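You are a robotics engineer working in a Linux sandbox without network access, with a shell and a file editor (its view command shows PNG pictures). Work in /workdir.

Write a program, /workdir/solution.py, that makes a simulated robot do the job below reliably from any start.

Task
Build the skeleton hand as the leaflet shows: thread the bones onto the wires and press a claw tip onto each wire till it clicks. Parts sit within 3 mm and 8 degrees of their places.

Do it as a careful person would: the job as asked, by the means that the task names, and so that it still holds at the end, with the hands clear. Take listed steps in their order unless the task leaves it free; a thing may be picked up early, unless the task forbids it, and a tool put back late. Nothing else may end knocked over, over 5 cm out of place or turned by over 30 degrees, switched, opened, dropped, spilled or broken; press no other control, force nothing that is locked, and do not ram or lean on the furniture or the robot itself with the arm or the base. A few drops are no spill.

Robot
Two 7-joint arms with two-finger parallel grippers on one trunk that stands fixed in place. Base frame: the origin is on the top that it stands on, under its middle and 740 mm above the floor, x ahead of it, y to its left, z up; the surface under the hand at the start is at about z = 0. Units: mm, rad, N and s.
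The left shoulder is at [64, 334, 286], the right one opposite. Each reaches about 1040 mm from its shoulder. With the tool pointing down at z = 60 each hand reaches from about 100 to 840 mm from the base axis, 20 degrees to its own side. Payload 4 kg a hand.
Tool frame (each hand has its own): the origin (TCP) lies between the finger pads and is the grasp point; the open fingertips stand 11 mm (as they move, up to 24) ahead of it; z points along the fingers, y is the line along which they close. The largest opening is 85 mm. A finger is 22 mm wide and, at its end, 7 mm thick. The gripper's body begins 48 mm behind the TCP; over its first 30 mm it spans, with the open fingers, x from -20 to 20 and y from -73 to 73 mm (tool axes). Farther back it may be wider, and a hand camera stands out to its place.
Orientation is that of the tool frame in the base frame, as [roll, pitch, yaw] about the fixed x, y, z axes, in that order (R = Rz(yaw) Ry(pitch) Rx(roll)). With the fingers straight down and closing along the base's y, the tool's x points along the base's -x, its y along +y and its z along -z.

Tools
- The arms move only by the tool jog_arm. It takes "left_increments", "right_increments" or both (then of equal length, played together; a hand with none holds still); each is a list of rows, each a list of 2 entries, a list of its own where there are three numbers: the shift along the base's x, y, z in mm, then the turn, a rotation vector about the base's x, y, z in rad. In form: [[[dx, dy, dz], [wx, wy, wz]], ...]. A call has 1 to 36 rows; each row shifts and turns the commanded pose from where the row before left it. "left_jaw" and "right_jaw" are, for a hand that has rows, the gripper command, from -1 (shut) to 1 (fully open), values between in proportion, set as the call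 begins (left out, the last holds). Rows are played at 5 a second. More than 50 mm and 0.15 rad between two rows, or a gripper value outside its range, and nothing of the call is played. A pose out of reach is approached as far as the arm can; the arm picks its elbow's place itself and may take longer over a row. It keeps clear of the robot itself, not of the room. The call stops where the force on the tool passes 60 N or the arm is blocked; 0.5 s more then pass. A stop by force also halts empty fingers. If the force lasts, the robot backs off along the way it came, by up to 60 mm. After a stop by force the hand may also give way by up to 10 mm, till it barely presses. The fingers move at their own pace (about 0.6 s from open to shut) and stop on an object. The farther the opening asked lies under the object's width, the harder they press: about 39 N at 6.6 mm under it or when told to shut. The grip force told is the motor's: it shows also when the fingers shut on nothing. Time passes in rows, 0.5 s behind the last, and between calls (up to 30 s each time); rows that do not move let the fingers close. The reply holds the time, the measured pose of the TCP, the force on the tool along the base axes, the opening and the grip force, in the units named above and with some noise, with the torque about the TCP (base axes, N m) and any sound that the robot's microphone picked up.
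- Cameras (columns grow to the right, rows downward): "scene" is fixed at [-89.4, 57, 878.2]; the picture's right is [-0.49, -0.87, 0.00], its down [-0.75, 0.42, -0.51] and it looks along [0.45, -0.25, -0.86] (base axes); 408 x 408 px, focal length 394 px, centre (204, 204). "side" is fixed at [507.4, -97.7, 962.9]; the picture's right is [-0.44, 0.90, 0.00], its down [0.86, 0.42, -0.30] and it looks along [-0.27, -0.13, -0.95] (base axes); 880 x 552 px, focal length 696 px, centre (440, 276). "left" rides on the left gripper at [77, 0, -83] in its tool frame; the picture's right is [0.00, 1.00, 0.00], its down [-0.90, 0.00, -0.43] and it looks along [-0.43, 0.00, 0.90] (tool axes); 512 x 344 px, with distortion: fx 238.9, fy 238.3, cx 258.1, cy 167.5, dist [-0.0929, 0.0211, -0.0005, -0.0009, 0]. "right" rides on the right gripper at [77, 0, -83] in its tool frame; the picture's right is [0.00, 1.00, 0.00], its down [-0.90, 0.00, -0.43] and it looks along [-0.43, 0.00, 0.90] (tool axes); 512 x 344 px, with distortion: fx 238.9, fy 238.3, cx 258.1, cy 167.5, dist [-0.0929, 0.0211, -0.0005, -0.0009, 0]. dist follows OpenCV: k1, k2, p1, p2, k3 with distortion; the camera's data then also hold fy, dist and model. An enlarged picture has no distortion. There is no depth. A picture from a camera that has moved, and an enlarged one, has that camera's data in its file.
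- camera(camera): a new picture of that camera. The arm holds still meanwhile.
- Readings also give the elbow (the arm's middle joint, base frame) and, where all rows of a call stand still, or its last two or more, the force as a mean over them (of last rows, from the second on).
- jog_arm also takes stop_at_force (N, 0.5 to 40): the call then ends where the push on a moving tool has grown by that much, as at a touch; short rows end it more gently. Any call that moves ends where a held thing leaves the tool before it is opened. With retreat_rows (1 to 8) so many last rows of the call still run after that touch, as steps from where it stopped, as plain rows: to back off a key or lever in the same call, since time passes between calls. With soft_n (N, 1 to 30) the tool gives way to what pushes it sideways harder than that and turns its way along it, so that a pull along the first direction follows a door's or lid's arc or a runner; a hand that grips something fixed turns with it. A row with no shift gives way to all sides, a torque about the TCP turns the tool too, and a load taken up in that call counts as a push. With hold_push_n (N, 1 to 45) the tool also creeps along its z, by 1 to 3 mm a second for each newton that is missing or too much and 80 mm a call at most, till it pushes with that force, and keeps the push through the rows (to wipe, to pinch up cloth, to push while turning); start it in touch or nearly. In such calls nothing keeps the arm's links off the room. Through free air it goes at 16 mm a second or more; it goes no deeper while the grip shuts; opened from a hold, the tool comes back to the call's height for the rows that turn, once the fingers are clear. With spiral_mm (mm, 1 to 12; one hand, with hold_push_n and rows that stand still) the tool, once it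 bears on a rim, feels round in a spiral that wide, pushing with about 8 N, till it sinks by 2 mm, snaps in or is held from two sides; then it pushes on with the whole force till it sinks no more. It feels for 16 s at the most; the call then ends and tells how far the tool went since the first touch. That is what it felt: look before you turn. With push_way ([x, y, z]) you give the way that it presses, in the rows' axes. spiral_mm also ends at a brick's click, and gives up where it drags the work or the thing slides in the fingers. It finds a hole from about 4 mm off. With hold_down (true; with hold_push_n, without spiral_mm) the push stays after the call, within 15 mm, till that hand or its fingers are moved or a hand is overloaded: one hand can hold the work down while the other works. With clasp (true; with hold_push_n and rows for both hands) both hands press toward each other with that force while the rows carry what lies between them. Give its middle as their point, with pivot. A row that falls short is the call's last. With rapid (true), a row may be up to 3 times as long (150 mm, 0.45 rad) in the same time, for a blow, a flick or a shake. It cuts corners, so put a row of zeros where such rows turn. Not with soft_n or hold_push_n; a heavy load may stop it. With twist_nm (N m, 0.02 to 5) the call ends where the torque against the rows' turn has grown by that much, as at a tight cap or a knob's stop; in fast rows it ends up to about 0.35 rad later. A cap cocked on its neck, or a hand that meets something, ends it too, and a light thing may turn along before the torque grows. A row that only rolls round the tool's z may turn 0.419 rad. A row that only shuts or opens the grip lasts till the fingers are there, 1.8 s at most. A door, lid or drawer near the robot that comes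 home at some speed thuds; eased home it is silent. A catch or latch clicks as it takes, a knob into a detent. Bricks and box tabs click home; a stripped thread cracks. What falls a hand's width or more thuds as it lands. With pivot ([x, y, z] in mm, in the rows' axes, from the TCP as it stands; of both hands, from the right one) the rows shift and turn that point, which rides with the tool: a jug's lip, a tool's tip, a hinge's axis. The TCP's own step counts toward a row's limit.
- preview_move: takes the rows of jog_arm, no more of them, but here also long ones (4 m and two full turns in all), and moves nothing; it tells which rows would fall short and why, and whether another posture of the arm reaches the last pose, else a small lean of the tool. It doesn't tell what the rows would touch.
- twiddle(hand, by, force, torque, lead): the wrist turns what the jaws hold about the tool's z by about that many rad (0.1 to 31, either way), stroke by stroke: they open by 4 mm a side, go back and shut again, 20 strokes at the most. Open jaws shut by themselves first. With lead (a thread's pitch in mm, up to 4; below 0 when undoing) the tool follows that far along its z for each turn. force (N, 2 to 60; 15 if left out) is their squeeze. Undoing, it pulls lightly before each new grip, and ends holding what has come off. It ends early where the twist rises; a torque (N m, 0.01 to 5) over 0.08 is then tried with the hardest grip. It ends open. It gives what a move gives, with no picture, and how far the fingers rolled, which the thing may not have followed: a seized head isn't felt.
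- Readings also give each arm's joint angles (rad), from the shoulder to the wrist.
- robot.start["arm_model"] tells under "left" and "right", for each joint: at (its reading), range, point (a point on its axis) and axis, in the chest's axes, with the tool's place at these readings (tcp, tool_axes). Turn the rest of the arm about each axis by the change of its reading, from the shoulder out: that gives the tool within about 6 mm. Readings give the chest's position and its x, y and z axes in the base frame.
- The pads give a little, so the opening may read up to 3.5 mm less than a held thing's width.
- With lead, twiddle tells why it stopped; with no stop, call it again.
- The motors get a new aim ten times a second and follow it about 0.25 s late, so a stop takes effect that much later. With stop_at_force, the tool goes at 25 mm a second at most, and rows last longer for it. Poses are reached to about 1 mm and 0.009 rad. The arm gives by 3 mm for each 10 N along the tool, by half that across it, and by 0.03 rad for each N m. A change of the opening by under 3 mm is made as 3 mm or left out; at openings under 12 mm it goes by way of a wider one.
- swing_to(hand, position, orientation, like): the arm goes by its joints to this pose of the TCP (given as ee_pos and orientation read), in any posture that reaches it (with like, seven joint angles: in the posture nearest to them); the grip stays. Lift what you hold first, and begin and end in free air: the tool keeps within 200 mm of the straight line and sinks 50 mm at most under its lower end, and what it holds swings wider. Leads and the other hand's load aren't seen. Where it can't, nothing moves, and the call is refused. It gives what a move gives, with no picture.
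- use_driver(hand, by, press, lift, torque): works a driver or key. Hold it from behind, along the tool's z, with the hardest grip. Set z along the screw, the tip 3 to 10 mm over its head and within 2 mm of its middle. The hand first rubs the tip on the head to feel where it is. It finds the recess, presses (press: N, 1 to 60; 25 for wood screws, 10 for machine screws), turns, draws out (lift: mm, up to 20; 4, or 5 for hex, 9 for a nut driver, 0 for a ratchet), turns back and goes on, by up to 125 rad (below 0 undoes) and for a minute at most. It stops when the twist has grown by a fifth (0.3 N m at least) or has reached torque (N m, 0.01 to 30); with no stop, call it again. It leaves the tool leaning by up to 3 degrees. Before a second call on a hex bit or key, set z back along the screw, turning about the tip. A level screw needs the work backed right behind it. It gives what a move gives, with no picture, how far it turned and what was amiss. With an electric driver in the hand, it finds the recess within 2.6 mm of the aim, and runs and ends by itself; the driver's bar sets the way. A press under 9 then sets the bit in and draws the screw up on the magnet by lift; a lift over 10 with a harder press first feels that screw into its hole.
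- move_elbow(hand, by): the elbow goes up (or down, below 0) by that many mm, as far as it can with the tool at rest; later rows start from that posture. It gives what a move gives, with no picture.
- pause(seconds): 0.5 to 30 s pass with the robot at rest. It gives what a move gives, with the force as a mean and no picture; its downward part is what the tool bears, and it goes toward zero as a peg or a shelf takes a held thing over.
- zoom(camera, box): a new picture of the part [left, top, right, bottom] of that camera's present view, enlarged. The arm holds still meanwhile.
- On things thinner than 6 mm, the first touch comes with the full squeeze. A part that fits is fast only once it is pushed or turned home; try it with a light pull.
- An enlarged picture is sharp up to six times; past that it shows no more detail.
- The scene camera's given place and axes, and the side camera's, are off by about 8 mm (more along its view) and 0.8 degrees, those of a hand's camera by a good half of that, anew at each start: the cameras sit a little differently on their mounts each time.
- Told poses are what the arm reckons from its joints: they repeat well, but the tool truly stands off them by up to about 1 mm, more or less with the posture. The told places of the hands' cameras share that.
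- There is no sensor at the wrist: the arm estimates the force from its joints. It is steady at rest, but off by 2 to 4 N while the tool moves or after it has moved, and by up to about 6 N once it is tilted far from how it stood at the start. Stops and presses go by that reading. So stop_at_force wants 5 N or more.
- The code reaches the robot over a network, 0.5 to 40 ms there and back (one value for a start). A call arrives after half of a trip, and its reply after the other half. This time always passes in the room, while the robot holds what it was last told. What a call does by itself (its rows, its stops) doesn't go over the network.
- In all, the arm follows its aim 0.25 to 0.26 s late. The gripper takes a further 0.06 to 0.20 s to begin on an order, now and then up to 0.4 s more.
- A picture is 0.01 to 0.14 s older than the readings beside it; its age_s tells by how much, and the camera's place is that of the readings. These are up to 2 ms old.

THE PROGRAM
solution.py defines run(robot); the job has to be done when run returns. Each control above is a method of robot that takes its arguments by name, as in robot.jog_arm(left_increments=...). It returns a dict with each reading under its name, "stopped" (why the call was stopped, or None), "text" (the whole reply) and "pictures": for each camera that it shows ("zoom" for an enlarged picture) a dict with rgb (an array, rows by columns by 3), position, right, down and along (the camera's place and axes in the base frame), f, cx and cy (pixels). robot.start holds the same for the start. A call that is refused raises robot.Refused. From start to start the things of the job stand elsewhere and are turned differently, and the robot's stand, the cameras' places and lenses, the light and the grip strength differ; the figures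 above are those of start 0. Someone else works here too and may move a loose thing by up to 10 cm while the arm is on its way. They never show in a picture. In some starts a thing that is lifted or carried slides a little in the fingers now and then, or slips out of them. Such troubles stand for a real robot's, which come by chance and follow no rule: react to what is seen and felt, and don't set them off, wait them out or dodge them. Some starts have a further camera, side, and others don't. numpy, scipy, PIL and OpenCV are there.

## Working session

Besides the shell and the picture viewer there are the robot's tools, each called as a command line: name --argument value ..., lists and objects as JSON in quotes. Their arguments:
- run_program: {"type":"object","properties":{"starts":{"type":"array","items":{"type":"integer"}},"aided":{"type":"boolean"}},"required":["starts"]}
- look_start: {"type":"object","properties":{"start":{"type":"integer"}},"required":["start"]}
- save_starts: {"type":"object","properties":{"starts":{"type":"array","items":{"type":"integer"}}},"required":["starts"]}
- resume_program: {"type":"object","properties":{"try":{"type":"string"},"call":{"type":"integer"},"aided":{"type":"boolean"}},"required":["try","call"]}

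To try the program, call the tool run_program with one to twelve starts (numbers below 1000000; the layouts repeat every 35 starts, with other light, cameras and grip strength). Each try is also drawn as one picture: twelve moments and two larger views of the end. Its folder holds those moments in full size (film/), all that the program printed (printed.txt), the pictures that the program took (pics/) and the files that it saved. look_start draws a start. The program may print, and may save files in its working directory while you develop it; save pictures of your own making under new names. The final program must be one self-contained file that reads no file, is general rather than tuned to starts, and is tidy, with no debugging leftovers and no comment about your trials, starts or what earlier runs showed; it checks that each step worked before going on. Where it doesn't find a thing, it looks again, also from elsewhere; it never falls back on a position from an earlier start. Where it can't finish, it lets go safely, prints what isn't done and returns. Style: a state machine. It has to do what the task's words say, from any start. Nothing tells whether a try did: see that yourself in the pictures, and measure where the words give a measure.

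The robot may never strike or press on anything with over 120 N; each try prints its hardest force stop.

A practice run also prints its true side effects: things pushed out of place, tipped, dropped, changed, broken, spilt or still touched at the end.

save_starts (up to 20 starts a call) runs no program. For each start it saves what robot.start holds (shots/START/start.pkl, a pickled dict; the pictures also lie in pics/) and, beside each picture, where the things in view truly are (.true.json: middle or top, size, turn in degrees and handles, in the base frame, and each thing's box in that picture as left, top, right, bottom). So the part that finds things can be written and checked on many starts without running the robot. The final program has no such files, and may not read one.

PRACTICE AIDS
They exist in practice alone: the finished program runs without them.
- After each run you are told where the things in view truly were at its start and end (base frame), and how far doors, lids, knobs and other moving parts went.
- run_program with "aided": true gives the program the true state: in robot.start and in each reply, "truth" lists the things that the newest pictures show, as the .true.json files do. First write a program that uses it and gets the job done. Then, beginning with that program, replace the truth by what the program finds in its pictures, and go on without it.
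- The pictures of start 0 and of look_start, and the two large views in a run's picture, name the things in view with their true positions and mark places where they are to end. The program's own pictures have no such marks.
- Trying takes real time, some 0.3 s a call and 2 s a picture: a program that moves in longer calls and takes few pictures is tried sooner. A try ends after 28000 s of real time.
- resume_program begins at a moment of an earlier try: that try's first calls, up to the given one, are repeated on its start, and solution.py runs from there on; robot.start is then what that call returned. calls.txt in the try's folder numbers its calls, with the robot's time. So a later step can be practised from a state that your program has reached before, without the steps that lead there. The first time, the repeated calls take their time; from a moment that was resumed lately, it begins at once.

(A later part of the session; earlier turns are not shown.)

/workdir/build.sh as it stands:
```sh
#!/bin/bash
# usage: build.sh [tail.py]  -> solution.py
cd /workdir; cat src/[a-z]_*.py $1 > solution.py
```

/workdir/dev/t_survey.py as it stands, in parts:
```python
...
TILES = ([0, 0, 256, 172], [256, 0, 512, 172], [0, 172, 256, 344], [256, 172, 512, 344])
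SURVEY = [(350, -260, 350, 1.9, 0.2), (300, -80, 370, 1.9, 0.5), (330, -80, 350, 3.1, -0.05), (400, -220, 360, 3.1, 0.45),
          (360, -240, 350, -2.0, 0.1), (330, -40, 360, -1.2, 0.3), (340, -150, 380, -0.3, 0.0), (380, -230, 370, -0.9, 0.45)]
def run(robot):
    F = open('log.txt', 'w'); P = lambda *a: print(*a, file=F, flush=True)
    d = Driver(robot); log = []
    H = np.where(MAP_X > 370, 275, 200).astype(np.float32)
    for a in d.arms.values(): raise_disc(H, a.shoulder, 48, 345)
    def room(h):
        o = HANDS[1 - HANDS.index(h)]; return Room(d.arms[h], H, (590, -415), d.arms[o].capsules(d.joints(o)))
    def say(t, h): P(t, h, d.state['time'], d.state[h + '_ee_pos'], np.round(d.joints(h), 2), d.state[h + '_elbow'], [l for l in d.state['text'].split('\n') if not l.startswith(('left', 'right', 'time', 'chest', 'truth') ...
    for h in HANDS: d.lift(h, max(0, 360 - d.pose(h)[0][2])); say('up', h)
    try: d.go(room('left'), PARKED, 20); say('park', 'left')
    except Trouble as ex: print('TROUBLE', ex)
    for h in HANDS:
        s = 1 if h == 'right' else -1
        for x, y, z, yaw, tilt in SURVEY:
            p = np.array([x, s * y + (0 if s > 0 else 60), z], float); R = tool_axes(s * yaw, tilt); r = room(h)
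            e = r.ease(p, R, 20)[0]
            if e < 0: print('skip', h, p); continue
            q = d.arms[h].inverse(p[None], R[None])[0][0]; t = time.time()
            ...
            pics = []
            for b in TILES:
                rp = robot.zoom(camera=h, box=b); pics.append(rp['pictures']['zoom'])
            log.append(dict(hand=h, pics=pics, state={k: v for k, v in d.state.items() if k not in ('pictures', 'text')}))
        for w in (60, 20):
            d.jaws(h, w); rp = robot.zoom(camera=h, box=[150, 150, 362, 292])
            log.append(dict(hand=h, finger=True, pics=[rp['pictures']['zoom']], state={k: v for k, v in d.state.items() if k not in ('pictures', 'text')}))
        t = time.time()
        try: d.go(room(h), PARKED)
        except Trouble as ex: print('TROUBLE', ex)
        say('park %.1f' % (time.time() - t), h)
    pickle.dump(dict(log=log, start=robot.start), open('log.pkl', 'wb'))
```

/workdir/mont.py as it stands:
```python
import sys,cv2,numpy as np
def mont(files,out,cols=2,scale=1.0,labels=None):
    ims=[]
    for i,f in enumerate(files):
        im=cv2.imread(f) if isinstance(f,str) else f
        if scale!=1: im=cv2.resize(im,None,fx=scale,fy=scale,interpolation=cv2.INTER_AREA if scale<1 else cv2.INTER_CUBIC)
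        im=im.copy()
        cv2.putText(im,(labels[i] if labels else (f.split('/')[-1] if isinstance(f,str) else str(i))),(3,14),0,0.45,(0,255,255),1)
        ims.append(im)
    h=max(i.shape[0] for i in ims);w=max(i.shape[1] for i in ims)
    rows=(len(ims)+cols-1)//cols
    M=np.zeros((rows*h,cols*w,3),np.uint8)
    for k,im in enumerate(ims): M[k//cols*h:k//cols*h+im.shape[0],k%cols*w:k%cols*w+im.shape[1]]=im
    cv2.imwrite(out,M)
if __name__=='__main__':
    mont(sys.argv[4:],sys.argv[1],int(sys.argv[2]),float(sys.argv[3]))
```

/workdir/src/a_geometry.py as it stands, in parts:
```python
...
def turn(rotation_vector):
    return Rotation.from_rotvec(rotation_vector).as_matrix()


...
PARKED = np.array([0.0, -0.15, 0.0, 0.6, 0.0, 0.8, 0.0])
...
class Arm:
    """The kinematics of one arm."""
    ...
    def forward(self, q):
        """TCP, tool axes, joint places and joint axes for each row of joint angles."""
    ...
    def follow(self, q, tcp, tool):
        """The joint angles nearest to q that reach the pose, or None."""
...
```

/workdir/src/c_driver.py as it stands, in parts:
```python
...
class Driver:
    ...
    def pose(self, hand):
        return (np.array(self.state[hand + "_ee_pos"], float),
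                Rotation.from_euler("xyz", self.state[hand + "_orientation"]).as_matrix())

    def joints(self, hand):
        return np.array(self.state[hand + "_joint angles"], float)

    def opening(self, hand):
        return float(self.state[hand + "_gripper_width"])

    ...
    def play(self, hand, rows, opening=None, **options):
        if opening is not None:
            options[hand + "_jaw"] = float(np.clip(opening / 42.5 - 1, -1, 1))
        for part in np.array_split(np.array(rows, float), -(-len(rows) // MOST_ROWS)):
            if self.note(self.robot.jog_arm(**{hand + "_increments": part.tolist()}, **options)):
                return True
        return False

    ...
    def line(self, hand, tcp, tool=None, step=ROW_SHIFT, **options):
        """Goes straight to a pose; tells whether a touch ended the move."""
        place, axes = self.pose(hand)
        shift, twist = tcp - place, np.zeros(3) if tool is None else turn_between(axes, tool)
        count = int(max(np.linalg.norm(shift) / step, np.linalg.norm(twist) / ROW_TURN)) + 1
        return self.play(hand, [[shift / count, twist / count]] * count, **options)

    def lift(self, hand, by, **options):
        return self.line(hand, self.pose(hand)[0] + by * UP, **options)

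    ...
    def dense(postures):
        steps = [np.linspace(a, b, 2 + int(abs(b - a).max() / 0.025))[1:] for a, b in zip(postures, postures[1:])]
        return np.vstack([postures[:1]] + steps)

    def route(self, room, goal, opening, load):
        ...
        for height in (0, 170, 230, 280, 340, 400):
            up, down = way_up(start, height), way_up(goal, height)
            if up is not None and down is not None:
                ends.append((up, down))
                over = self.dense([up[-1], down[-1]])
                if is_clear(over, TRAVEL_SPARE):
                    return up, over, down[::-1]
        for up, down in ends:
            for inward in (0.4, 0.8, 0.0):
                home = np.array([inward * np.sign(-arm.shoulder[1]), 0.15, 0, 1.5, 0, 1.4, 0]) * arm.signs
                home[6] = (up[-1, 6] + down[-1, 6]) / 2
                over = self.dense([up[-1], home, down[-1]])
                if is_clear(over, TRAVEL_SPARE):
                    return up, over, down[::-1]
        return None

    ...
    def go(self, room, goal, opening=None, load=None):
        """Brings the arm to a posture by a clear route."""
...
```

```bash
cd /workdir; python3 - <<'E'
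import re
s=open('src/a_geometry.py').read()
s=re.sub(r'PARKED = .*','PARKED = np.array([0.8, 0.0, 0.0, 0.6, 0.0, 0.6, 0.0])',s)
open('src/a_geometry.py','w').write(s)
s=open('src/c_driver.py').read()
s=s.replace("""            for inward in (0.4, 0.8, 0.0):
                home = np.array([inward * np.sign(-arm.shoulder[1]), 0.15, 0, 1.5, 0, 1.4, 0]) * arm.signs""","""            for azimuth in (0.4, -0.4, 0.9, -0.9, 0.0):
                home = np.array([azimuth, 0.1, 0, 1.55, 0, 1.4, 0]) * arm.signs""")
open('src/c_driver.py','w').write(s)
s=open('dev/t_survey.py').read()
s=s.replace("PARKED, 20)","PARKED * d.arms['left'].signs, 20)").replace("d.go(room(h), PARKED)","d.go(room(h), PARKED * d.arms[h].signs)").replace("(400, -220, 360, 3.1, 0.45)","(410, -200, 360, 3.1, 0.35)")
open('dev/t_survey.py','w').write(s)
E
cat > dev/mock.py <<'E'
import pickle, numpy as np
from scipy.spatial.transform import Rotation
def load(tail=None):
    import glob; g={}
    src=''.join(open(f).read() for f in sorted(glob.glob('/workdir/src/[a-z]_*.py')))+(open(tail).read() if tail else '')
    open('/tmp/sol_dev.py','w').write(src)
    import importlib.util; sp=importlib.util.spec_from_file_location('sol_dev','/tmp/sol_dev.py'); m=importlib.util.module_from_spec(sp); import sys; sys.modules['sol_dev']=m; sp.loader.exec_module(m); return m
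class Mock:
    class Refused(Exception): pass
    def __init__(s,m,start):
        s.m=m; s.start=pickle.load(open(f'/workdir/shots/{start}/start.pkl','rb')); s.st=dict(s.start); s.arms={h:m.Arm(h,s.start) for h in m.HANDS}; s.st['stopped']=None
    def put(s,h,q):
        p,R,P,_=(x[0] for x in s.arms[h].forward(q)); s.st=dict(s.st); s.st.update({h+'_joint angles':q,h+'_ee_pos':p,h+'_orientation':Rotation.from_matrix(R).as_euler('xyz'),h+'_elbow':P[3]})
    def jog_arm(s,**k):
        for h in s.arms:
            if h+'_increments' in k:
                q=np.array(s.st[h+'_joint angles']); p,R=(x[0] for x in s.arms[h].forward(q)[:2])
                for d,w in k[h+'_increments']:
                    assert np.linalg.norm(d)<=50 and np.linalg.norm(w)<=.15
                    p=p+d; R=s.m.turn(w)@R; n=s.arms[h].follow(q,p,R); s.st['time']+=.2
                    if n is None: print('short'); break
                    q=n
                s.put(h,q); s.st['time']+=.5
                if h+'_jaw' in k: s.st[h+'_gripper_width']=(k[h+'_jaw']+1)*42.5
        return s.st
    def swing_to(s,hand,like,**k): s.put(hand,np.array(like)); s.st['time']+=4; return s.st
    def zoom(s,**k): return dict(pictures=dict(zoom=None))
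E
cat > t.py <<'E'
import sys,os,time; sys.path.insert(0,'/workdir/dev')
from mock import *
m=load('/workdir/dev/t_survey.py'); os.chdir('/tmp')
for s in range(35):
    r=Mock(m,s); t=time.time(); m.run(r); print(s,'%.0f/%.1f'%(r.st['time'],time.time()-t),end='; ')
E
python3 t.py
```

```text
0 57/1.2; 1 57/1.3; short
TROUBLE there is no clear way for the arm
skip right [300. -80. 370.]
skip right [330. -80. 350.]
TROUBLE there is no clear way for the arm
2 44/1.5; 3 60/1.3; 4 61/1.3; 5 60/1.2; 6 58/1.4; 7 58/1.3; 8 61/1.3; 9 66/1.4; 10 59/1.3; 11 60/1.3; 12 58/1.3; 13 61/1.3; 14 68/1.4; 15 60/1.2; TROUBLE there is no clear way for the arm
TROUBLE there is no clear way for the arm
16 47/1.4; 17 60/1.1; 18 60/1.1; 19 57/1.1; 20 60/1.1; 21 65/1.1; 22 61/1.1; 23 61/1.3; 24 58/1.2; TROUBLE there is no clear way for the arm
TROUBLE there is no clear way for the arm
25 47/1.5; 26 60/1.2; 27 59/1.2; TROUBLE there is no clear way for the arm
TROUBLE there is no clear way for the arm
28 50/1.5; TROUBLE there is no clear way for the arm
skip right [330. -80. 350.]
TROUBLE there is no clear way for the arm
29 45/1.5; 30 57/1.2; 31 61/1.3; 32 61/1.2; 33 61/1.3; 34 61/1.3; 
```

```bash
cd /workdir; python3 - <<'E'
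s=open('src/c_driver.py').read()
s=s.replace("""                home = np.array([azimuth, 0.1, 0, 1.55, 0, 1.4, 0]) * arm.signs
                home[6] = (up[-1, 6] + down[-1, 6]) / 2
                over = self.dense([up[-1], home, down[-1]])
""","""                home = np.array([azimuth, 0.05, 0, 1.65, 0, 1.4]) * arm.signs[:6]
                over = self.dense([up[-1], np.r_[home, up[-1, 6]], np.r_[home, down[-1, 6]], down[-1]])
""")
open('src/c_driver.py','w').write(s)
s=open('dev/t_survey.py').read()
s=s.replace("d.lift(h, max(0, 360 - d.pose(h)[0][2]))","x, y, z = d.pose(h)[0]; d.line(h, np.array([min(x, 420), y, max(z, 360)]))")
open('dev/t_survey.py','w').write(s)
E
python3 t.py; ./build.sh dev/t_survey.py; rm -rf runs/013* runs/014* runs/015*
```

```text
0 62/1.3; 1 66/1.3; 2 68/1.4; 3 65/1.2; 4 72/1.4; 5 72/1.5; 6 67/1.4; 7 66/1.3; 8 69/1.3; 9 71/1.4; 10 65/1.3; 11 72/1.4; 12 66/1.4; 13 76/1.5; 14 81/1.5; 15 65/1.4; 16 63/1.4; 17 76/1.6; 18 72/1.5; 19 67/1.5; 20 65/1.4; 21 71/1.5; 22 76/1.6; 23 69/1.6; 24 67/1.4; 25 67/1.5; 26 65/1.4; 27 65/1.5; 28 70/1.5; 29 67/1.5; 30 66/1.5; 31 69/1.5; 32 73/1.7; 33 69/1.6; 34 69/1.5; 
```

run_program --starts '[0,1,2,7,8,9,10,12,21,25,27,29]'

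```text
start 0: the program ran to its end; ended at 74 s after 95 calls; force stops 0; side effects: none; picture: runs/016_start0/film.png
truly, at the start (base frame, mm): bony palm middle [297.0, -195.0, 87.0], turned -90.0 degrees; long finger bone middle [217.0, -144.0, 21.0], turned -39.0 degrees; long finger bone middle [207.0, -332.0, 21.0], turned 56.0 degrees; long finger bone middle [415.0, -210.0, 21.0], turned 117.0 degrees; long finger bone middle [340.0, -323.0, 21.0], turned 40.0 degrees; long finger bone middle [380.0, -258.0, 21.0], turned 156.0 degrees; short finger bone middle [210.0, -34.0, 14.0], turned -168.0 degrees; short finger bone middle [199.0, -236.0, 14.0], turned -9.0 degrees; short finger bone middle [454.0, -101.0, 14.0], turned -85.0 degrees; short finger bone middle [222.0, -405.0, 14.0], turned 158.0 degrees; claw tip middle [417.0, -81.0, 7.0], turned 30.0 degrees; claw tip middle [434.0, -169.0, 7.0], turned -82.0 degrees; claw tip middle [299.0, -65.0, 7.0], turned -112.0 degrees; claw tip middle [497.0, -487.0, 7.0], turned -11.0 degrees; claw tip middle [170.0, -394.0, 7.0], turned -159.0 degrees; drying board middle [347.0, -395.0, 10.0], turned -90.0 degrees
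truly, at the end (base frame, mm): bony palm middle [297.0, -195.0, 87.0], turned -90.0 degrees; long finger bone middle [217.0, -144.0, 21.0], turned -39.0 degrees; long finger bone middle [207.0, -332.0, 21.0], turned 56.0 degrees; long finger bone middle [415.0, -210.0, 21.0], turned 117.0 degrees; long finger bone middle [340.0, -323.0, 21.0], turned 40.0 degrees; long finger bone middle [380.0, -258.0, 21.0], turned 156.0 degrees; short finger bone middle [210.0, -34.0, 14.0], turned -168.0 degrees; short finger bone middle [199.0, -236.0, 14.0], turned -9.0 degrees; short finger bone middle [454.0, -101.0, 14.0], turned -85.0 degrees; short finger bone middle [222.0, -405.0, 14.0], turned 158.0 degrees; claw tip middle [417.0, -81.0, 7.0], turned 30.0 degrees; claw tip middle [434.0, -169.0, 7.0], turned -82.0 degrees; claw tip middle [299.0, -65.0, 7.0], turned -112.0 degrees; claw tip middle [497.0, -487.0, 7.0], turned -11.0 degrees; claw tip middle [170.0, -394.0, 7.0], turned -159.0 degrees

start 1: the program ran to its end; ended at 76 s after 96 calls; force stops 0; side effects: none; picture: runs/016_start1/film.png
truly, at the start (base frame, mm): bony palm middle [297.0, -195.0, 87.0], turned -90.0 degrees; long finger bone middle [133.0, 47.0, 10.0], turned 16.0 degrees; long finger bone middle [228.0, -318.0, 21.0], turned 24.0 degrees; long finger bone middle [220.0, -11.0, 10.0], turned 118.0 degrees; long finger bone middle [441.0, -270.0, 21.0], turned 6.0 degrees; long finger bone middle [401.0, -328.0, 21.0], turned 178.0 degrees; short finger bone middle [202.0, -173.0, 14.0], turned -100.0 degrees; short finger bone middle [215.0, -478.0, 14.0], turned 34.0 degrees; short finger bone middle [179.0, -76.0, 14.0], turned 14.0 degrees;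 short finger bone middle [385.0, -284.0, 14.0], turned 55.0 degrees; claw tip middle [183.0, -280.0, 7.0], turned 70.0 degrees; claw tip middle [289.0, -493.0, 7.0], turned -54.0 degrees; claw tip middle [406.0, -14.0, 19.0], turned 79.0 degrees; claw tip middle [190.0, -237.0, 7.0], turned 179.0 degrees; claw tip middle [269.0, -342.0, 12.0], turned 143.0 degrees; leaflet middle [579.0, -308.0, 133.0], turned -89.0 degrees
truly, at the end (base frame, mm): bony palm middle [297.0, -195.0, 87.0], turned -90.0 degrees; long finger bone middle [133.0, 47.0, 10.0], turned 16.0 degrees; long finger bone middle [228.0, -318.0, 21.0], turned 24.0 degrees; long finger bone middle [220.0, -11.0, 10.0], turned 118.0 degrees; long finger bone middle [441.0, -270.0, 21.0], turned 6.0 degrees; long finger bone middle [401.0, -328.0, 21.0], turned 178.0 degrees; short finger bone middle [202.0, -173.0, 14.0], turned -100.0 degrees; short finger bone middle [215.0, -478.0, 14.0], turned 34.0 degrees; short finger bone middle [179.0, -76.0, 14.0], turned 14.0 degrees; short finger bone middle [385.0, -284.0, 14.0], turned 55.0 degrees; claw tip middle [183.0, -280.0, 7.0], turned 70.0 degrees; claw tip middle [289.0, -493.0, 7.0], turned -54.0 degrees; claw tip middle [406.0, -14.0, 19.0], turned 79.0 degrees; claw tip middle [190.0, -237.0, 7.0], turned 179.0 degrees; claw tip middle [269.0, -342.0, 12.0], turned 143.0 degrees

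start 2: the program ran to its end; ended at 76 s after 96 calls; force stops 0; side effects: none; picture: runs/016_start2/film.png
truly, at the start (base frame, mm): bony palm middle [186.0, -237.0, 87.0], turned -93.0 degrees; long finger bone middle [327.0, -87.0, 21.0], turned -160.0 degrees; long finger bone middle [444.0, -323.0, 21.0], turned 142.0 degrees; long finger bone middle [239.0, -34.0, 33.0], turned 166.0 degrees; long finger bone middle [274.0, -480.0, 21.0], turned -154.0 degrees; long finger bone middle [421.0, -197.0, 21.0], turned -128.0 degrees; short finger bone middle [150.0, 56.0, 14.0], turned 11.0 degrees; short finger bone middle [380.0, -499.0, 14.0], turned -145.0 degrees; short finger bone middle [427.0, -71.0, 14.0], turned 17.0 degrees; short finger bone middle [455.0, -478.0, 14.0], turned 158.0 degrees; claw tip middle [390.0, -104.0, 7.0], turned -2.0 degrees; claw tip middle [368.0, -242.0, 7.0], turned -87.0 degrees; claw tip middle [367.0, -332.0, 7.0], turned -68.0 degrees; claw tip middle [219.0, -423.0, 7.0], turned -43.0 degrees; claw tip middle [243.0, -343.0, 7.0], turned 140.0 degrees; leaflet middle [581.0, -200.0, 133.0], turned -90.0 degrees
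truly, at the end (base frame, mm): bony palm middle [186.0, -237.0, 87.0], turned -93.0 degrees; long finger bone middle [327.0, -87.0, 21.0], turned -160.0 degrees; long finger bone middle [444.0, -323.0, 21.0], turned 142.0 degrees; long finger bone middle [239.0, -34.0, 33.0], turned 166.0 degrees; long finger bone middle [274.0, -480.0, 21.0], turned -154.0 degrees; long finger bone middle [421.0, -197.0, 21.0], turned -128.0 degrees; short finger bone middle [150.0, 56.0, 14.0], turned 11.0 degrees; short finger bone middle [380.0, -499.0, 14.0], turned -145.0 degrees; short finger bone middle [427.0, -71.0, 14.0], turned 17.0 degrees; short finger bone middle [455.0, -478.0, 14.0], turned 158.0 degrees; claw tip middle [390.0, -104.0, 7.0], turned -2.0 degrees; claw tip middle [368.0, -242.0, 7.0], turned -87.0 degrees; claw tip middle [367.0, -332.0, 7.0], turned -68.0 degrees; claw tip middle [219.0, -423.0, 7.0], turned -43.0 degrees; claw tip middle [243.0, -343.0, 7.0], turned 140.0 degrees

start 7: the program ran to its end; ended at 76 s after 96 calls; force stops 0; side effects: none; picture: runs/016_start7/film.png
truly, at the start (base frame, mm): bony palm middle [297.0, -195.0, 87.0], turned -90.0 degrees; long finger bone middle [426.0, 122.0, 21.0], turned 137.0 degrees; long finger bone middle [457.0, -286.0, 21.0], turned -139.0 degrees; long finger bone middle [357.0, -69.0, 21.0], turned 178.0 degrees; long finger bone middle [462.0, -386.0, 10.0], turned 97.0 degrees; long finger bone middle [479.0, -467.0, 21.0], turned 176.0 degrees; short finger bone middle [316.0, -14.0, 26.0], turned -67.0 degrees; short finger bone middle [210.0, -352.0, 14.0], turned -78.0 degrees; short finger bone middle [412.0, -123.0, 14.0], turned -131.0 degrees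; short finger bone middle [179.0, -220.0, 14.0], turned 159.0 degrees; claw tip middle [245.0, -49.0, 7.0], turned 90.0 degrees; claw tip middle [303.0, -320.0, 7.0], turned -154.0 degrees; claw tip middle [242.0, 80.0, 7.0], turned 49.0 degrees; claw tip middle [407.0, -218.0, 7.0], turned 12.0 degrees; claw tip middle [348.0, -454.0, 19.0], turned 23.0 degrees; drying board middle [348.0, -413.0, 10.0], turned -83.0 degrees
truly, at the end (base frame, mm): bony palm middle [297.0, -195.0, 87.0], turned -90.0 degrees; long finger bone middle [426.0, 122.0, 21.0], turned 137.0 degrees; long finger bone middle [457.0, -286.0, 21.0], turned -139.0 degrees; long finger bone middle [357.0, -69.0, 21.0], turned 178.0 degrees; long finger bone middle [462.0, -386.0, 10.0], turned 97.0 degrees; long finger bone middle [479.0, -467.0, 21.0], turned 176.0 degrees; short finger bone middle [316.0, -14.0, 26.0], turned -67.0 degrees; short finger bone middle [210.0, -352.0, 14.0], turned -78.0 degrees; short finger bone middle [412.0, -123.0, 14.0], turned -131.0 degrees; short finger bone middle [179.0, -220.0, 14.0], turned 159.0 degrees; claw tip middle [245.0, -49.0, 7.0], turned 90.0 degrees; claw tip middle [303.0, -320.0, 7.0], turned -154.0 degrees; claw tip middle [242.0, 80.0, 7.0], turned 49.0 degrees; claw tip middle [407.0, -218.0, 7.0], turned 12.0 degrees; claw tip middle [348.0, -454.0, 19.0], turned 23.0 degrees

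start 8: the program ran to its end; ended at 78 s after 96 calls; force stops 0; side effects: none; picture: runs/016_start8/film.png
truly, at the start (base frame, mm): bony palm middle [227.0, -178.0, 87.0], turned 35.0 degrees; long finger bone middle [446.0, -15.0, 21.0], turned -154.0 degrees; long finger bone middle [459.0, -399.0, 10.0], turned 59.0 degrees; long finger bone middle [153.0, 14.0, 10.0], turned -66.0 degrees; long finger bone middle [260.0, -368.0, 33.0], turned -99.0 degrees; long finger bone middle [385.0, -347.0, 21.0], turned 170.0 degrees; short finger bone middle [461.0, 140.0, 14.0], turned 116.0 degrees; short finger bone middle [414.0, -438.0, 14.0], turned -140.0 degrees; short finger bone middle [150.0, 108.0, 10.0], turned 98.0 degrees; short finger bone middle [474.0, -226.0, 14.0], turned -123.0 degrees; claw tip middle [470.0, -184.0, 7.0], turned -3.0 degrees; claw tip middle [419.0, -71.0, 7.0], turned -122.0 degrees; claw tip middle [467.0, -58.0, 7.0], turned 118.0 degrees; claw tip middle [394.0, -248.0, 7.0], turned -145.0 degrees; claw tip middle [317.0, -36.0, 7.0], turned 156.0 degrees; pin cap middle [419.0, 162.0, 7.0], turned -90.0 degrees
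truly, at the end (base frame, mm): bony palm middle [227.0, -178.0, 87.0], turned 35.0 degrees; long finger bone middle [446.0, -15.0, 21.0], turned -154.0 degrees; long finger bone middle [459.0, -399.0, 10.0], turned 59.0 degrees; long finger bone middle [153.0, 14.0, 10.0], turned -66.0 degrees; long finger bone middle [260.0, -368.0, 33.0], turned -99.0 degrees; long finger bone middle [385.0, -347.0, 21.0], turned 170.0 degrees; short finger bone middle [461.0, 140.0, 14.0], turned 116.0 degrees; short finger bone middle [414.0, -438.0, 14.0], turned -140.0 degrees; short finger bone middle [150.0, 108.0, 10.0], turned 98.0 degrees; short finger bone middle [474.0, -226.0, 14.0], turned -123.0 degrees; claw tip middle [470.0, -184.0, 7.0], turned -3.0 degrees; claw tip middle [419.0, -71.0, 7.0], turned -122.0 degrees; claw tip middle [467.0, -58.0, 7.0], turned 118.0 degrees; claw tip middle [394.0, -248.0, 7.0], turned -145.0 degrees; claw tip middle [317.0, -36.0, 7.0], turned 156.0 degrees

start 9: the program ran to its end; ended at 78 s after 98 calls; force stops 0; side effects: none; picture: runs/016_start9/film.png
truly, at the start (base frame, mm): bony palm middle [247.0, -57.0, 87.0], turned -93.0 degrees; long finger bone middle [410.0, 74.0, 21.0], turned 97.0 degrees; long finger bone middle [413.0, -234.0, 13.0], turned -90.0 degrees; long finger bone middle [364.0, 234.0, 21.0], turned 5.0 degrees; long finger bone middle [345.0, -11.0, 21.0], turned -47.0 degrees; long finger bone middle [269.0, -187.0, 21.0], turned -29.0 degrees; short finger bone middle [247.0, 278.0, 27.0], turned 27.0 degrees; short finger bone middle [175.0, -308.0, 14.0], turned -49.0 degrees; short finger bone middle [244.0, 220.0, 14.0], turned 16.0 degrees; short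 finger bone middle [315.0, -318.0, 14.0], turned 171.0 degrees; claw tip middle [336.0, -78.0, 7.0], turned 56.0 degrees; claw tip middle [162.0, -2.0, 7.0], turned -24.0 degrees; claw tip middle [360.0, 175.0, 7.0], turned -6.0 degrees; claw tip middle [363.0, -123.0, 7.0], turned 108.0 degrees; claw tip middle [407.0, -290.0, 7.0], turned -23.0 degrees; leaflet middle [531.0, -50.0, 133.0], turned -90.0 degrees
truly, at the end (base frame, mm): bony palm middle [247.0, -57.0, 87.0], turned -93.0 degrees; long finger bone middle [410.0, 74.0, 21.0], turned 97.0 degrees; long finger bone middle [413.0, -234.0, 13.0], turned -90.0 degrees; long finger bone middle [364.0, 234.0, 21.0], turned 5.0 degrees; long finger bone middle [345.0, -11.0, 21.0], turned -47.0 degrees; long finger bone middle [269.0, -187.0, 21.0], turned -29.0 degrees; short finger bone middle [247.0, 278.0, 27.0], turned 27.0 degrees; short finger bone middle [175.0, -308.0, 14.0], turned -49.0 degrees; short finger bone middle [244.0, 220.0, 14.0], turned 16.0 degrees; short finger bone middle [315.0, -318.0, 14.0], turned 171.0 degrees; claw tip middle [336.0, -78.0, 7.0], turned 56.0 degrees; claw tip middle [162.0, -2.0, 7.0], turned -24.0 degrees; claw tip middle [360.0, 175.0, 7.0], turned -6.0 degrees; claw tip middle [363.0, -123.0, 7.0], turned 108.0 degrees; claw tip middle [407.0, -290.0, 7.0], turned -23.0 degrees

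start 10: the program ran to its end; ended at 73 s after 95 calls; force stops 0; side effects: none; picture: runs/016_start10/film.png
truly, at the start (base frame, mm): bony palm middle [192.0, 82.0, 87.0], turned -108.0 degrees; long finger bone middle [505.0, 64.0, 21.0], turned -156.0 degrees; long finger bone middle [357.0, 144.0, 21.0], turned 44.0 degrees; long finger bone middle [284.0, 347.0, 21.0], turned 131.0 degrees; long finger bone middle [434.0, 117.0, 21.0], turned 104.0 degrees; long finger bone middle [326.0, -52.0, 33.0], turned -110.0 degrees; short finger bone middle [315.0, 200.0, 14.0], turned 92.0 degrees; short finger bone middle [346.0, -169.0, 14.0], turned 25.0 degrees; short finger bone middle [478.0, 171.0, 14.0], turned -31.0 degrees; short finger bone middle [274.0, -57.0, 14.0], turned -116.0 degrees; claw tip middle [253.0, 421.0, 7.0], turned -39.0 degrees; claw tip middle [250.0, -92.0, 7.0], turned 71.0 degrees; claw tip middle [270.0, 282.0, 7.0], turned -139.0 degrees; claw tip middle [493.0, -77.0, 19.0], turned -79.0 degrees; claw tip middle [458.0, 87.0, 7.0], turned 117.0 degrees; drying board middle [405.0, -50.0, 10.0], turned -85.0 degrees
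truly, at the end (base frame, mm): bony palm middle [192.0, 82.0, 87.0], turned -108.0 degrees; long finger bone middle [505.0, 64.0, 21.0], turned -156.0 degrees; long finger bone middle [357.0, 144.0, 21.0], turned 44.0 degrees; long finger bone middle [284.0, 347.0, 21.0], turned 131.0 degrees; long finger bone middle [434.0, 117.0, 21.0], turned 104.0 degrees; long finger bone middle [326.0, -52.0, 33.0], turned -110.0 degrees; short finger bone middle [315.0, 200.0, 14.0], turned 92.0 degrees; short finger bone middle [346.0, -169.0, 14.0], turned 25.0 degrees; short finger bone middle [478.0, 171.0, 14.0], turned -31.0 degrees; short finger bone middle [274.0, -57.0, 14.0], turned -116.0 degrees; claw tip middle [253.0, 421.0, 7.0], turned -39.0 degrees; claw tip middle [250.0, -92.0, 7.0], turned 71.0 degrees; claw tip middle [270.0, 282.0, 7.0], turned -139.0 degrees; claw tip middle [493.0, -77.0, 19.0], turned -79.0 degrees; claw tip middle [458.0, 87.0, 7.0], turned 117.0 degrees

start 12: the program ran to its end; ended at 76 s after 96 calls; force stops 0; side effects: none; picture: runs/016_start12/film.png
truly, at the start (base frame, mm): bony palm middle [392.0, -76.0, 87.0], turned -176.0 degrees; long finger bone middle [410.0, -221.0, 21.0], turned 19.0 degrees; long finger bone middle [227.0, -216.0, 21.0], turned 34.0 degrees; long finger bone middle [250.0, 8.0, 21.0], turned -44.0 degrees; long finger bone middle [480.0, -181.0, 21.0], turned -52.0 degrees; long finger bone middle [518.0, -404.0, 21.0], turned 100.0 degrees; short finger bone middle [476.0, 173.0, 14.0], turned 176.0 degrees; short finger bone middle [263.0, -166.0, 14.0], turned 0.0 degrees; short finger bone middle [525.0, 119.0, 14.0], turned -83.0 degrees; short finger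 bone middle [423.0, -458.0, 14.0], turned 60.0 degrees; claw tip middle [473.0, 127.0, 7.0], turned -92.0 degrees; claw tip middle [480.0, -235.0, 7.0], turned 105.0 degrees; claw tip middle [224.0, -74.0, 7.0], turned -166.0 degrees; claw tip middle [302.0, -234.0, 7.0], turned -8.0 degrees; claw tip middle [526.0, -456.0, 7.0], turned -44.0 degrees; pin cap middle [419.0, 162.0, 7.0], turned -90.0 degrees
truly, at the end (base frame, mm): bony palm middle [392.0, -76.0, 87.0], turned -176.0 degrees; long finger bone middle [410.0, -221.0, 21.0], turned 19.0 degrees; long finger bone middle [227.0, -216.0, 21.0], turned 34.0 degrees; long finger bone middle [250.0, 8.0, 21.0], turned -44.0 degrees; long finger bone middle [480.0, -181.0, 21.0], turned -52.0 degrees; long finger bone middle [518.0, -404.0, 21.0], turned 100.0 degrees; short finger bone middle [476.0, 173.0, 14.0], turned 176.0 degrees; short finger bone middle [263.0, -166.0, 14.0], turned 0.0 degrees; short finger bone middle [525.0, 119.0, 14.0], turned -83.0 degrees; short finger bone middle [423.0, -458.0, 14.0], turned 60.0 degrees; claw tip middle [473.0, 127.0, 7.0], turned -92.0 degrees; claw tip middle [480.0, -235.0, 7.0], turned 105.0 degrees; claw tip middle [224.0, -74.0, 7.0], turned -166.0 degrees; claw tip middle [302.0, -234.0, 7.0], turned -8.0 degrees; claw tip middle [526.0, -456.0, 7.0], turned -44.0 degrees

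start 21: the program ran to its end; ended at 78 s after 98 calls; force stops 0; side effects: none; picture: runs/016_start21/film.png
truly, at the start (base frame, mm): bony palm middle [257.0, -21.0, 87.0], turned -90.0 degrees; long finger bone middle [350.0, -14.0, 21.0], turned -103.0 degrees; long finger bone middle [167.0, -134.0, 21.0], turned -74.0 degrees; long finger bone middle [116.0, 183.0, 21.0], turned 99.0 degrees; long finger bone middle [405.0, -65.0, 21.0], turned 27.0 degrees; long finger bone middle [357.0, -302.0, 21.0], turned -57.0 degrees; short finger bone middle [232.0, 229.0, 10.0], turned 173.0 degrees; short finger bone middle [127.0, -176.0, 14.0], turned 125.0 degrees; short finger bone middle [158.0, -54.0, 14.0], turned 31.0 degrees; short finger bone middle [156.0, -318.0, 14.0], turned 18.0 degrees; claw tip middle [343.0, -115.0, 7.0], turned -127.0 degrees; claw tip middle [134.0, -143.0, 7.0], turned -84.0 degrees; claw tip middle [434.0, 222.0, 7.0], turned -117.0 degrees; claw tip middle [348.0, -169.0, 7.0], turned -67.0 degrees; claw tip middle [157.0, -216.0, 7.0], turned -159.0 degrees; leaflet middle [532.0, -46.0, 133.0], turned -90.0 degrees
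truly, at the end (base frame, mm): bony palm middle [257.0, -21.0, 87.0], turned -90.0 degrees; long finger bone middle [350.0, -14.0, 21.0], turned -103.0 degrees; long finger bone middle [167.0, -134.0, 21.0], turned -74.0 degrees; long finger bone middle [116.0, 183.0, 21.0], turned 99.0 degrees; long finger bone middle [405.0, -65.0, 21.0], turned 27.0 degrees; long finger bone middle [357.0, -302.0, 21.0], turned -57.0 degrees; short finger bone middle [232.0, 229.0, 10.0], turned 173.0 degrees; short finger bone middle [127.0, -176.0, 14.0], turned 125.0 degrees; short finger bone middle [158.0, -54.0, 14.0], turned 31.0 degrees; short finger bone middle [156.0, -318.0, 14.0], turned 18.0 degrees; claw tip middle [343.0, -115.0, 7.0], turned -127.0 degrees; claw tip middle [134.0, -143.0, 7.0], turned -84.0 degrees; claw tip middle [434.0, 222.0, 7.0], turned -117.0 degrees; claw tip middle [348.0, -169.0, 7.0], turned -67.0 degrees; claw tip middle [157.0, -216.0, 7.0], turned -159.0 degrees

start 25: the program ran to its end; ended at 74 s after 96 calls; force stops 0; side effects: none; picture: runs/016_start25/film.png
truly, at the start (base frame, mm): bony palm middle [333.0, -164.0, 87.0], turned -96.0 degrees; long finger bone middle [463.0, 170.0, 21.0], turned 88.0 degrees; long finger bone middle [276.0, -396.0, 21.0], turned -52.0 degrees; long finger bone middle [244.0, 114.0, 21.0], turned 5.0 degrees; long finger bone middle [321.0, -443.0, 21.0], turned 174.0 degrees; long finger bone middle [502.0, -100.0, 21.0], turned -125.0 degrees; short finger bone middle [474.0, -159.0, 14.0], turned 7.0 degrees; short finger bone middle [250.0, -295.0, 14.0], turned -154.0 degrees; short finger bone middle [442.0, -261.0, 14.0], turned -36.0 degrees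; short finger bone middle [363.0, -281.0, 10.0], turned -6.0 degrees; claw tip middle [350.0, -22.0, 7.0], turned -120.0 degrees; claw tip middle [237.0, -123.0, 7.0], turned 66.0 degrees; claw tip middle [239.0, -24.0, 7.0], turned 56.0 degrees; claw tip middle [462.0, -456.0, 7.0], turned -89.0 degrees; claw tip middle [541.0, -416.0, 7.0], turned -48.0 degrees; drying board middle [407.0, -354.0, 10.0], turned -93.0 degrees
truly, at the end (base frame, mm): bony palm middle [333.0, -164.0, 87.0], turned -96.0 degrees; long finger bone middle [463.0, 170.0, 21.0], turned 88.0 degrees; long finger bone middle [276.0, -396.0, 21.0], turned -52.0 degrees; long finger bone middle [244.0, 114.0, 21.0], turned 5.0 degrees; long finger bone middle [321.0, -443.0, 21.0], turned 174.0 degrees; long finger bone middle [502.0, -100.0, 21.0], turned -125.0 degrees; short finger bone middle [474.0, -159.0, 14.0], turned 7.0 degrees; short finger bone middle [250.0, -295.0, 14.0], turned -154.0 degrees; short finger bone middle [442.0, -261.0, 14.0], turned -36.0 degrees; short finger bone middle [363.0, -281.0, 10.0], turned -6.0 degrees; claw tip middle [350.0, -22.0, 7.0], turned -120.0 degrees; claw tip middle [237.0, -123.0, 7.0], turned 66.0 degrees; claw tip middle [239.0, -24.0, 7.0], turned 56.0 degrees; claw tip middle [462.0, -456.0, 7.0], turned -89.0 degrees; claw tip middle [541.0, -416.0, 7.0], turned -48.0 degrees

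start 27: the program ran to its end; ended at 76 s after 95 calls; force stops 0; side effects: none; picture: runs/016_start27/film.png
truly, at the start (base frame, mm): bony palm middle [277.0, 200.0, 87.0], turned 5.0 degrees; long finger bone middle [453.0, 190.0, 21.0], turned -138.0 degrees; long finger bone middle [432.0, 59.0, 21.0], turned -128.0 degrees; long finger bone middle [342.0, 364.0, 33.0], turned 94.0 degrees; long finger bone middle [405.0, -42.0, 33.0], turned -20.0 degrees; long finger bone middle [373.0, -131.0, 21.0], turned 170.0 degrees; short finger bone middle [448.0, 101.0, 14.0], turned 158.0 degrees; short finger bone middle [240.0, 5.0, 14.0], turned 20.0 degrees; short finger bone middle [227.0, 81.0, 14.0], turned 82.0 degrees; short finger bone middle [482.0, 59.0, 14.0], turned 101.0 degrees; claw tip middle [468.0, 345.0, 19.0], turned -36.0 degrees; claw tip middle [453.0, 249.0, 7.0], turned -17.0 degrees; claw tip middle [252.0, 377.0, 7.0], turned -164.0 degrees; claw tip middle [333.0, -118.0, 7.0], turned -69.0 degrees; claw tip middle [243.0, 36.0, 7.0], turned -112.0 degrees; pin cap middle [419.0, 462.0, 7.0], turned -90.0 degrees
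truly, at the end (base frame, mm): bony palm middle [277.0, 200.0, 87.0], turned 5.0 degrees; long finger bone middle [453.0, 190.0, 21.0], turned -138.0 degrees; long finger bone middle [432.0, 59.0, 21.0], turned -128.0 degrees; long finger bone middle [342.0, 364.0, 33.0], turned 94.0 degrees; long finger bone middle [405.0, -42.0, 33.0], turned -20.0 degrees; long finger bone middle [373.0, -131.0, 21.0], turned 170.0 degrees; short finger bone middle [448.0, 101.0, 14.0], turned 158.0 degrees; short finger bone middle [240.0, 5.0, 14.0], turned 20.0 degrees; short finger bone middle [227.0, 81.0, 14.0], turned 82.0 degrees; short finger bone middle [482.0, 59.0, 14.0], turned 101.0 degrees; claw tip middle [468.0, 345.0, 19.0], turned -36.0 degrees; claw tip middle [453.0, 249.0, 7.0], turned -17.0 degrees; claw tip middle [252.0, 377.0, 7.0], turned -164.0 degrees; claw tip middle [333.0, -118.0, 7.0], turned -69.0 degrees; claw tip middle [243.0, 36.0, 7.0], turned -112.0 degrees

start 29: the program ran to its end; ended at 79 s after 96 calls; force stops 0; side effects: none; picture: runs/016_start29/film.png
truly, at the start (base frame, mm): bony palm middle [347.0, -145.0, 87.0], turned -90.0 degrees; long finger bone middle [136.0, 125.0, 10.0], turned -56.0 degrees; long finger bone middle [496.0, -110.0, 21.0], turned 142.0 degrees; long finger bone middle [230.0, -130.0, 21.0], turned 77.0 degrees; long finger bone middle [495.0, -31.0, 21.0], turned 20.0 degrees; long finger bone middle [247.0, -370.0, 21.0], turned -54.0 degrees; short finger bone middle [449.0, -28.0, 10.0], turned 5.0 degrees; short finger bone middle [428.0, -184.0, 14.0], turned 23.0 degrees; short finger bone middle [525.0, 126.0, 14.0], turned -60.0 degrees; short finger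 bone middle [455.0, -279.0, 14.0], turned -80.0 degrees; claw tip middle [236.0, -174.0, 7.0], turned -122.0 degrees; claw tip middle [286.0, -274.0, 7.0], turned 33.0 degrees; claw tip middle [262.0, -225.0, 7.0], turned -118.0 degrees; claw tip middle [410.0, -412.0, 7.0], turned 135.0 degrees; claw tip middle [227.0, -65.0, 7.0], turned -155.0 degrees; leaflet middle [631.0, -150.0, 133.0], turned -90.0 degrees
truly, at the end (base frame, mm): bony palm middle [347.0, -145.0, 87.0], turned -90.0 degrees; long finger bone middle [136.0, 125.0, 10.0], turned -56.0 degrees; long finger bone middle [496.0, -110.0, 21.0], turned 142.0 degrees; long finger bone middle [230.0, -130.0, 21.0], turned 77.0 degrees; long finger bone middle [495.0, -31.0, 21.0], turned 20.0 degrees; long finger bone middle [247.0, -370.0, 21.0], turned -54.0 degrees; short finger bone middle [449.0, -28.0, 10.0], turned 5.0 degrees; short finger bone middle [428.0, -184.0, 14.0], turned 23.0 degrees; short finger bone middle [525.0, 126.0, 14.0], turned -60.0 degrees; short finger bone middle [455.0, -279.0, 14.0], turned -80.0 degrees; claw tip middle [236.0, -174.0, 7.0], turned -122.0 degrees; claw tip middle [286.0, -274.0, 7.0], turned 33.0 degrees; claw tip middle [262.0, -225.0, 7.0], turned -118.0 degrees; claw tip middle [410.0, -412.0, 7.0], turned 135.0 degrees; claw tip middle [227.0, -65.0, 7.0], turned -155.0 degrees
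```

```bash
cd /workdir; ls runs; grep -h -E "park|leant" runs/016_start{0,2,27}/log.txt | cut -c1-170; grep -c leant runs/016*/log.txt | tr '\n' ' '
```

```text
003_start0
004_start0
005_start8
006_start0
007_start0
008_start0
009_start0
010_start0
011_start0
012_start0
016_start0
016_start1
016_start10
016_start12
016_start2
016_start21
016_start25
016_start27
016_start29
016_start7
016_start8
016_start9
park left 12.3 [385.1, 662.2, 1078.5] [-0.11 -0.02  0.65  0.61  0.07  0.61 -0.03] [55.1, 335.9, 706.9] []
park 3.2 right 39.5 [384.3, 5.3, 1078.5] [ 0.46  0.02 -0.37  0.57  0.04  0.62 -0.02] [67.1, -333.0, 706.8] []
park 6.1 left 73.8 [386.6, 663.7, 1077.8] [-0.28 -0.01  0.52  0.61 -0.    0.6   0.02] [56.0, 334.8, 707.1] []
park left 14.2 [385.4, 662.2, 1077.8] [-0.14 -0.02  0.62  0.61  0.06  0.61 -0.02] [54.0, 335.9, 707.0] []
park 6.4 right 43.4 [383.6, 6.5, 1077.5] [ 0.86 -0.    0.07  0.6  -0.01  0.6   0.01] [64.0, -334.1, 707.0] []
park 6.2 left 76.2 [384.1, 661.9, 1078.8] [-0.3  -0.02  0.48  0.61  0.01  0.61  0.  ] [55.0, 334.7, 706.9] []
park left 7.2 [384.8, 662.7, 1078.4] [-0.14 -0.02  0.63  0.61  0.04  0.61 -0.01] [53.9, 335.9, 706.9] []
park 7.1 right 43.2 [384.7, 6.6, 1077.0] [ 0.91  0.    0.11  0.6  -0.    0.61  0.  ] [65.0, -333.1, 706.8] []
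park 6.7 left 75.6 [384.5, 662.5, 1078.0] [-0.3  -0.01  0.48  0.61  0.03  0.61 -0.01] [55.0, 335.1, 706.9] []
runs/016_start0/log.txt:0 runs/016_start1/log.txt:0 runs/016_start10/log.txt:0 runs/016_start12/log.txt:0 runs/016_start2/log.txt:0 runs/016_start21/log.txt:0 runs/016_start25/log.txt:0 runs/016_start27/log.txt:0 runs/016_start29/log.txt:0 runs/016_start7/log.txt:0 runs/016_start8/log.txt:0 runs/016_start9/log.txt:0 
```

```bash
cd /workdir; cat > t.py <<'E'
import pickle,cv2,numpy as np,glob
from mont import mont
ims=[];lab=[]
for s in (0,1,2,7,8,9,10,12,21,25,27,29):
    L=pickle.load(open(f'runs/016_start{s}/log.pkl','rb'))['log']
    l=[x for x in L if x['hand']=='right'][4]
    t=[p['rgb'][:,:,::-1] for p in l['pics']]
    ims.append(cv2.resize(np.vstack([np.hstack(t[:2]),np.hstack(t[2:])]),None,fx=.46,fy=.46,interpolation=cv2.INTER_AREA)); lab.append(str(s))
print([(round(p['f']),round(p['cx']),round(p['cy']),p['rgb'].shape) for p in l['pics']])
mont(ims,'v/a.png',3,1,lab)
E
python3 t.py
```

```text
[(431, 516, 336, (346, 512, 3)), (428, 4, 336, (346, 512, 3)), (429, 515, -8, (346, 512, 3)), (427, 4, -8, (346, 512, 3))]
```

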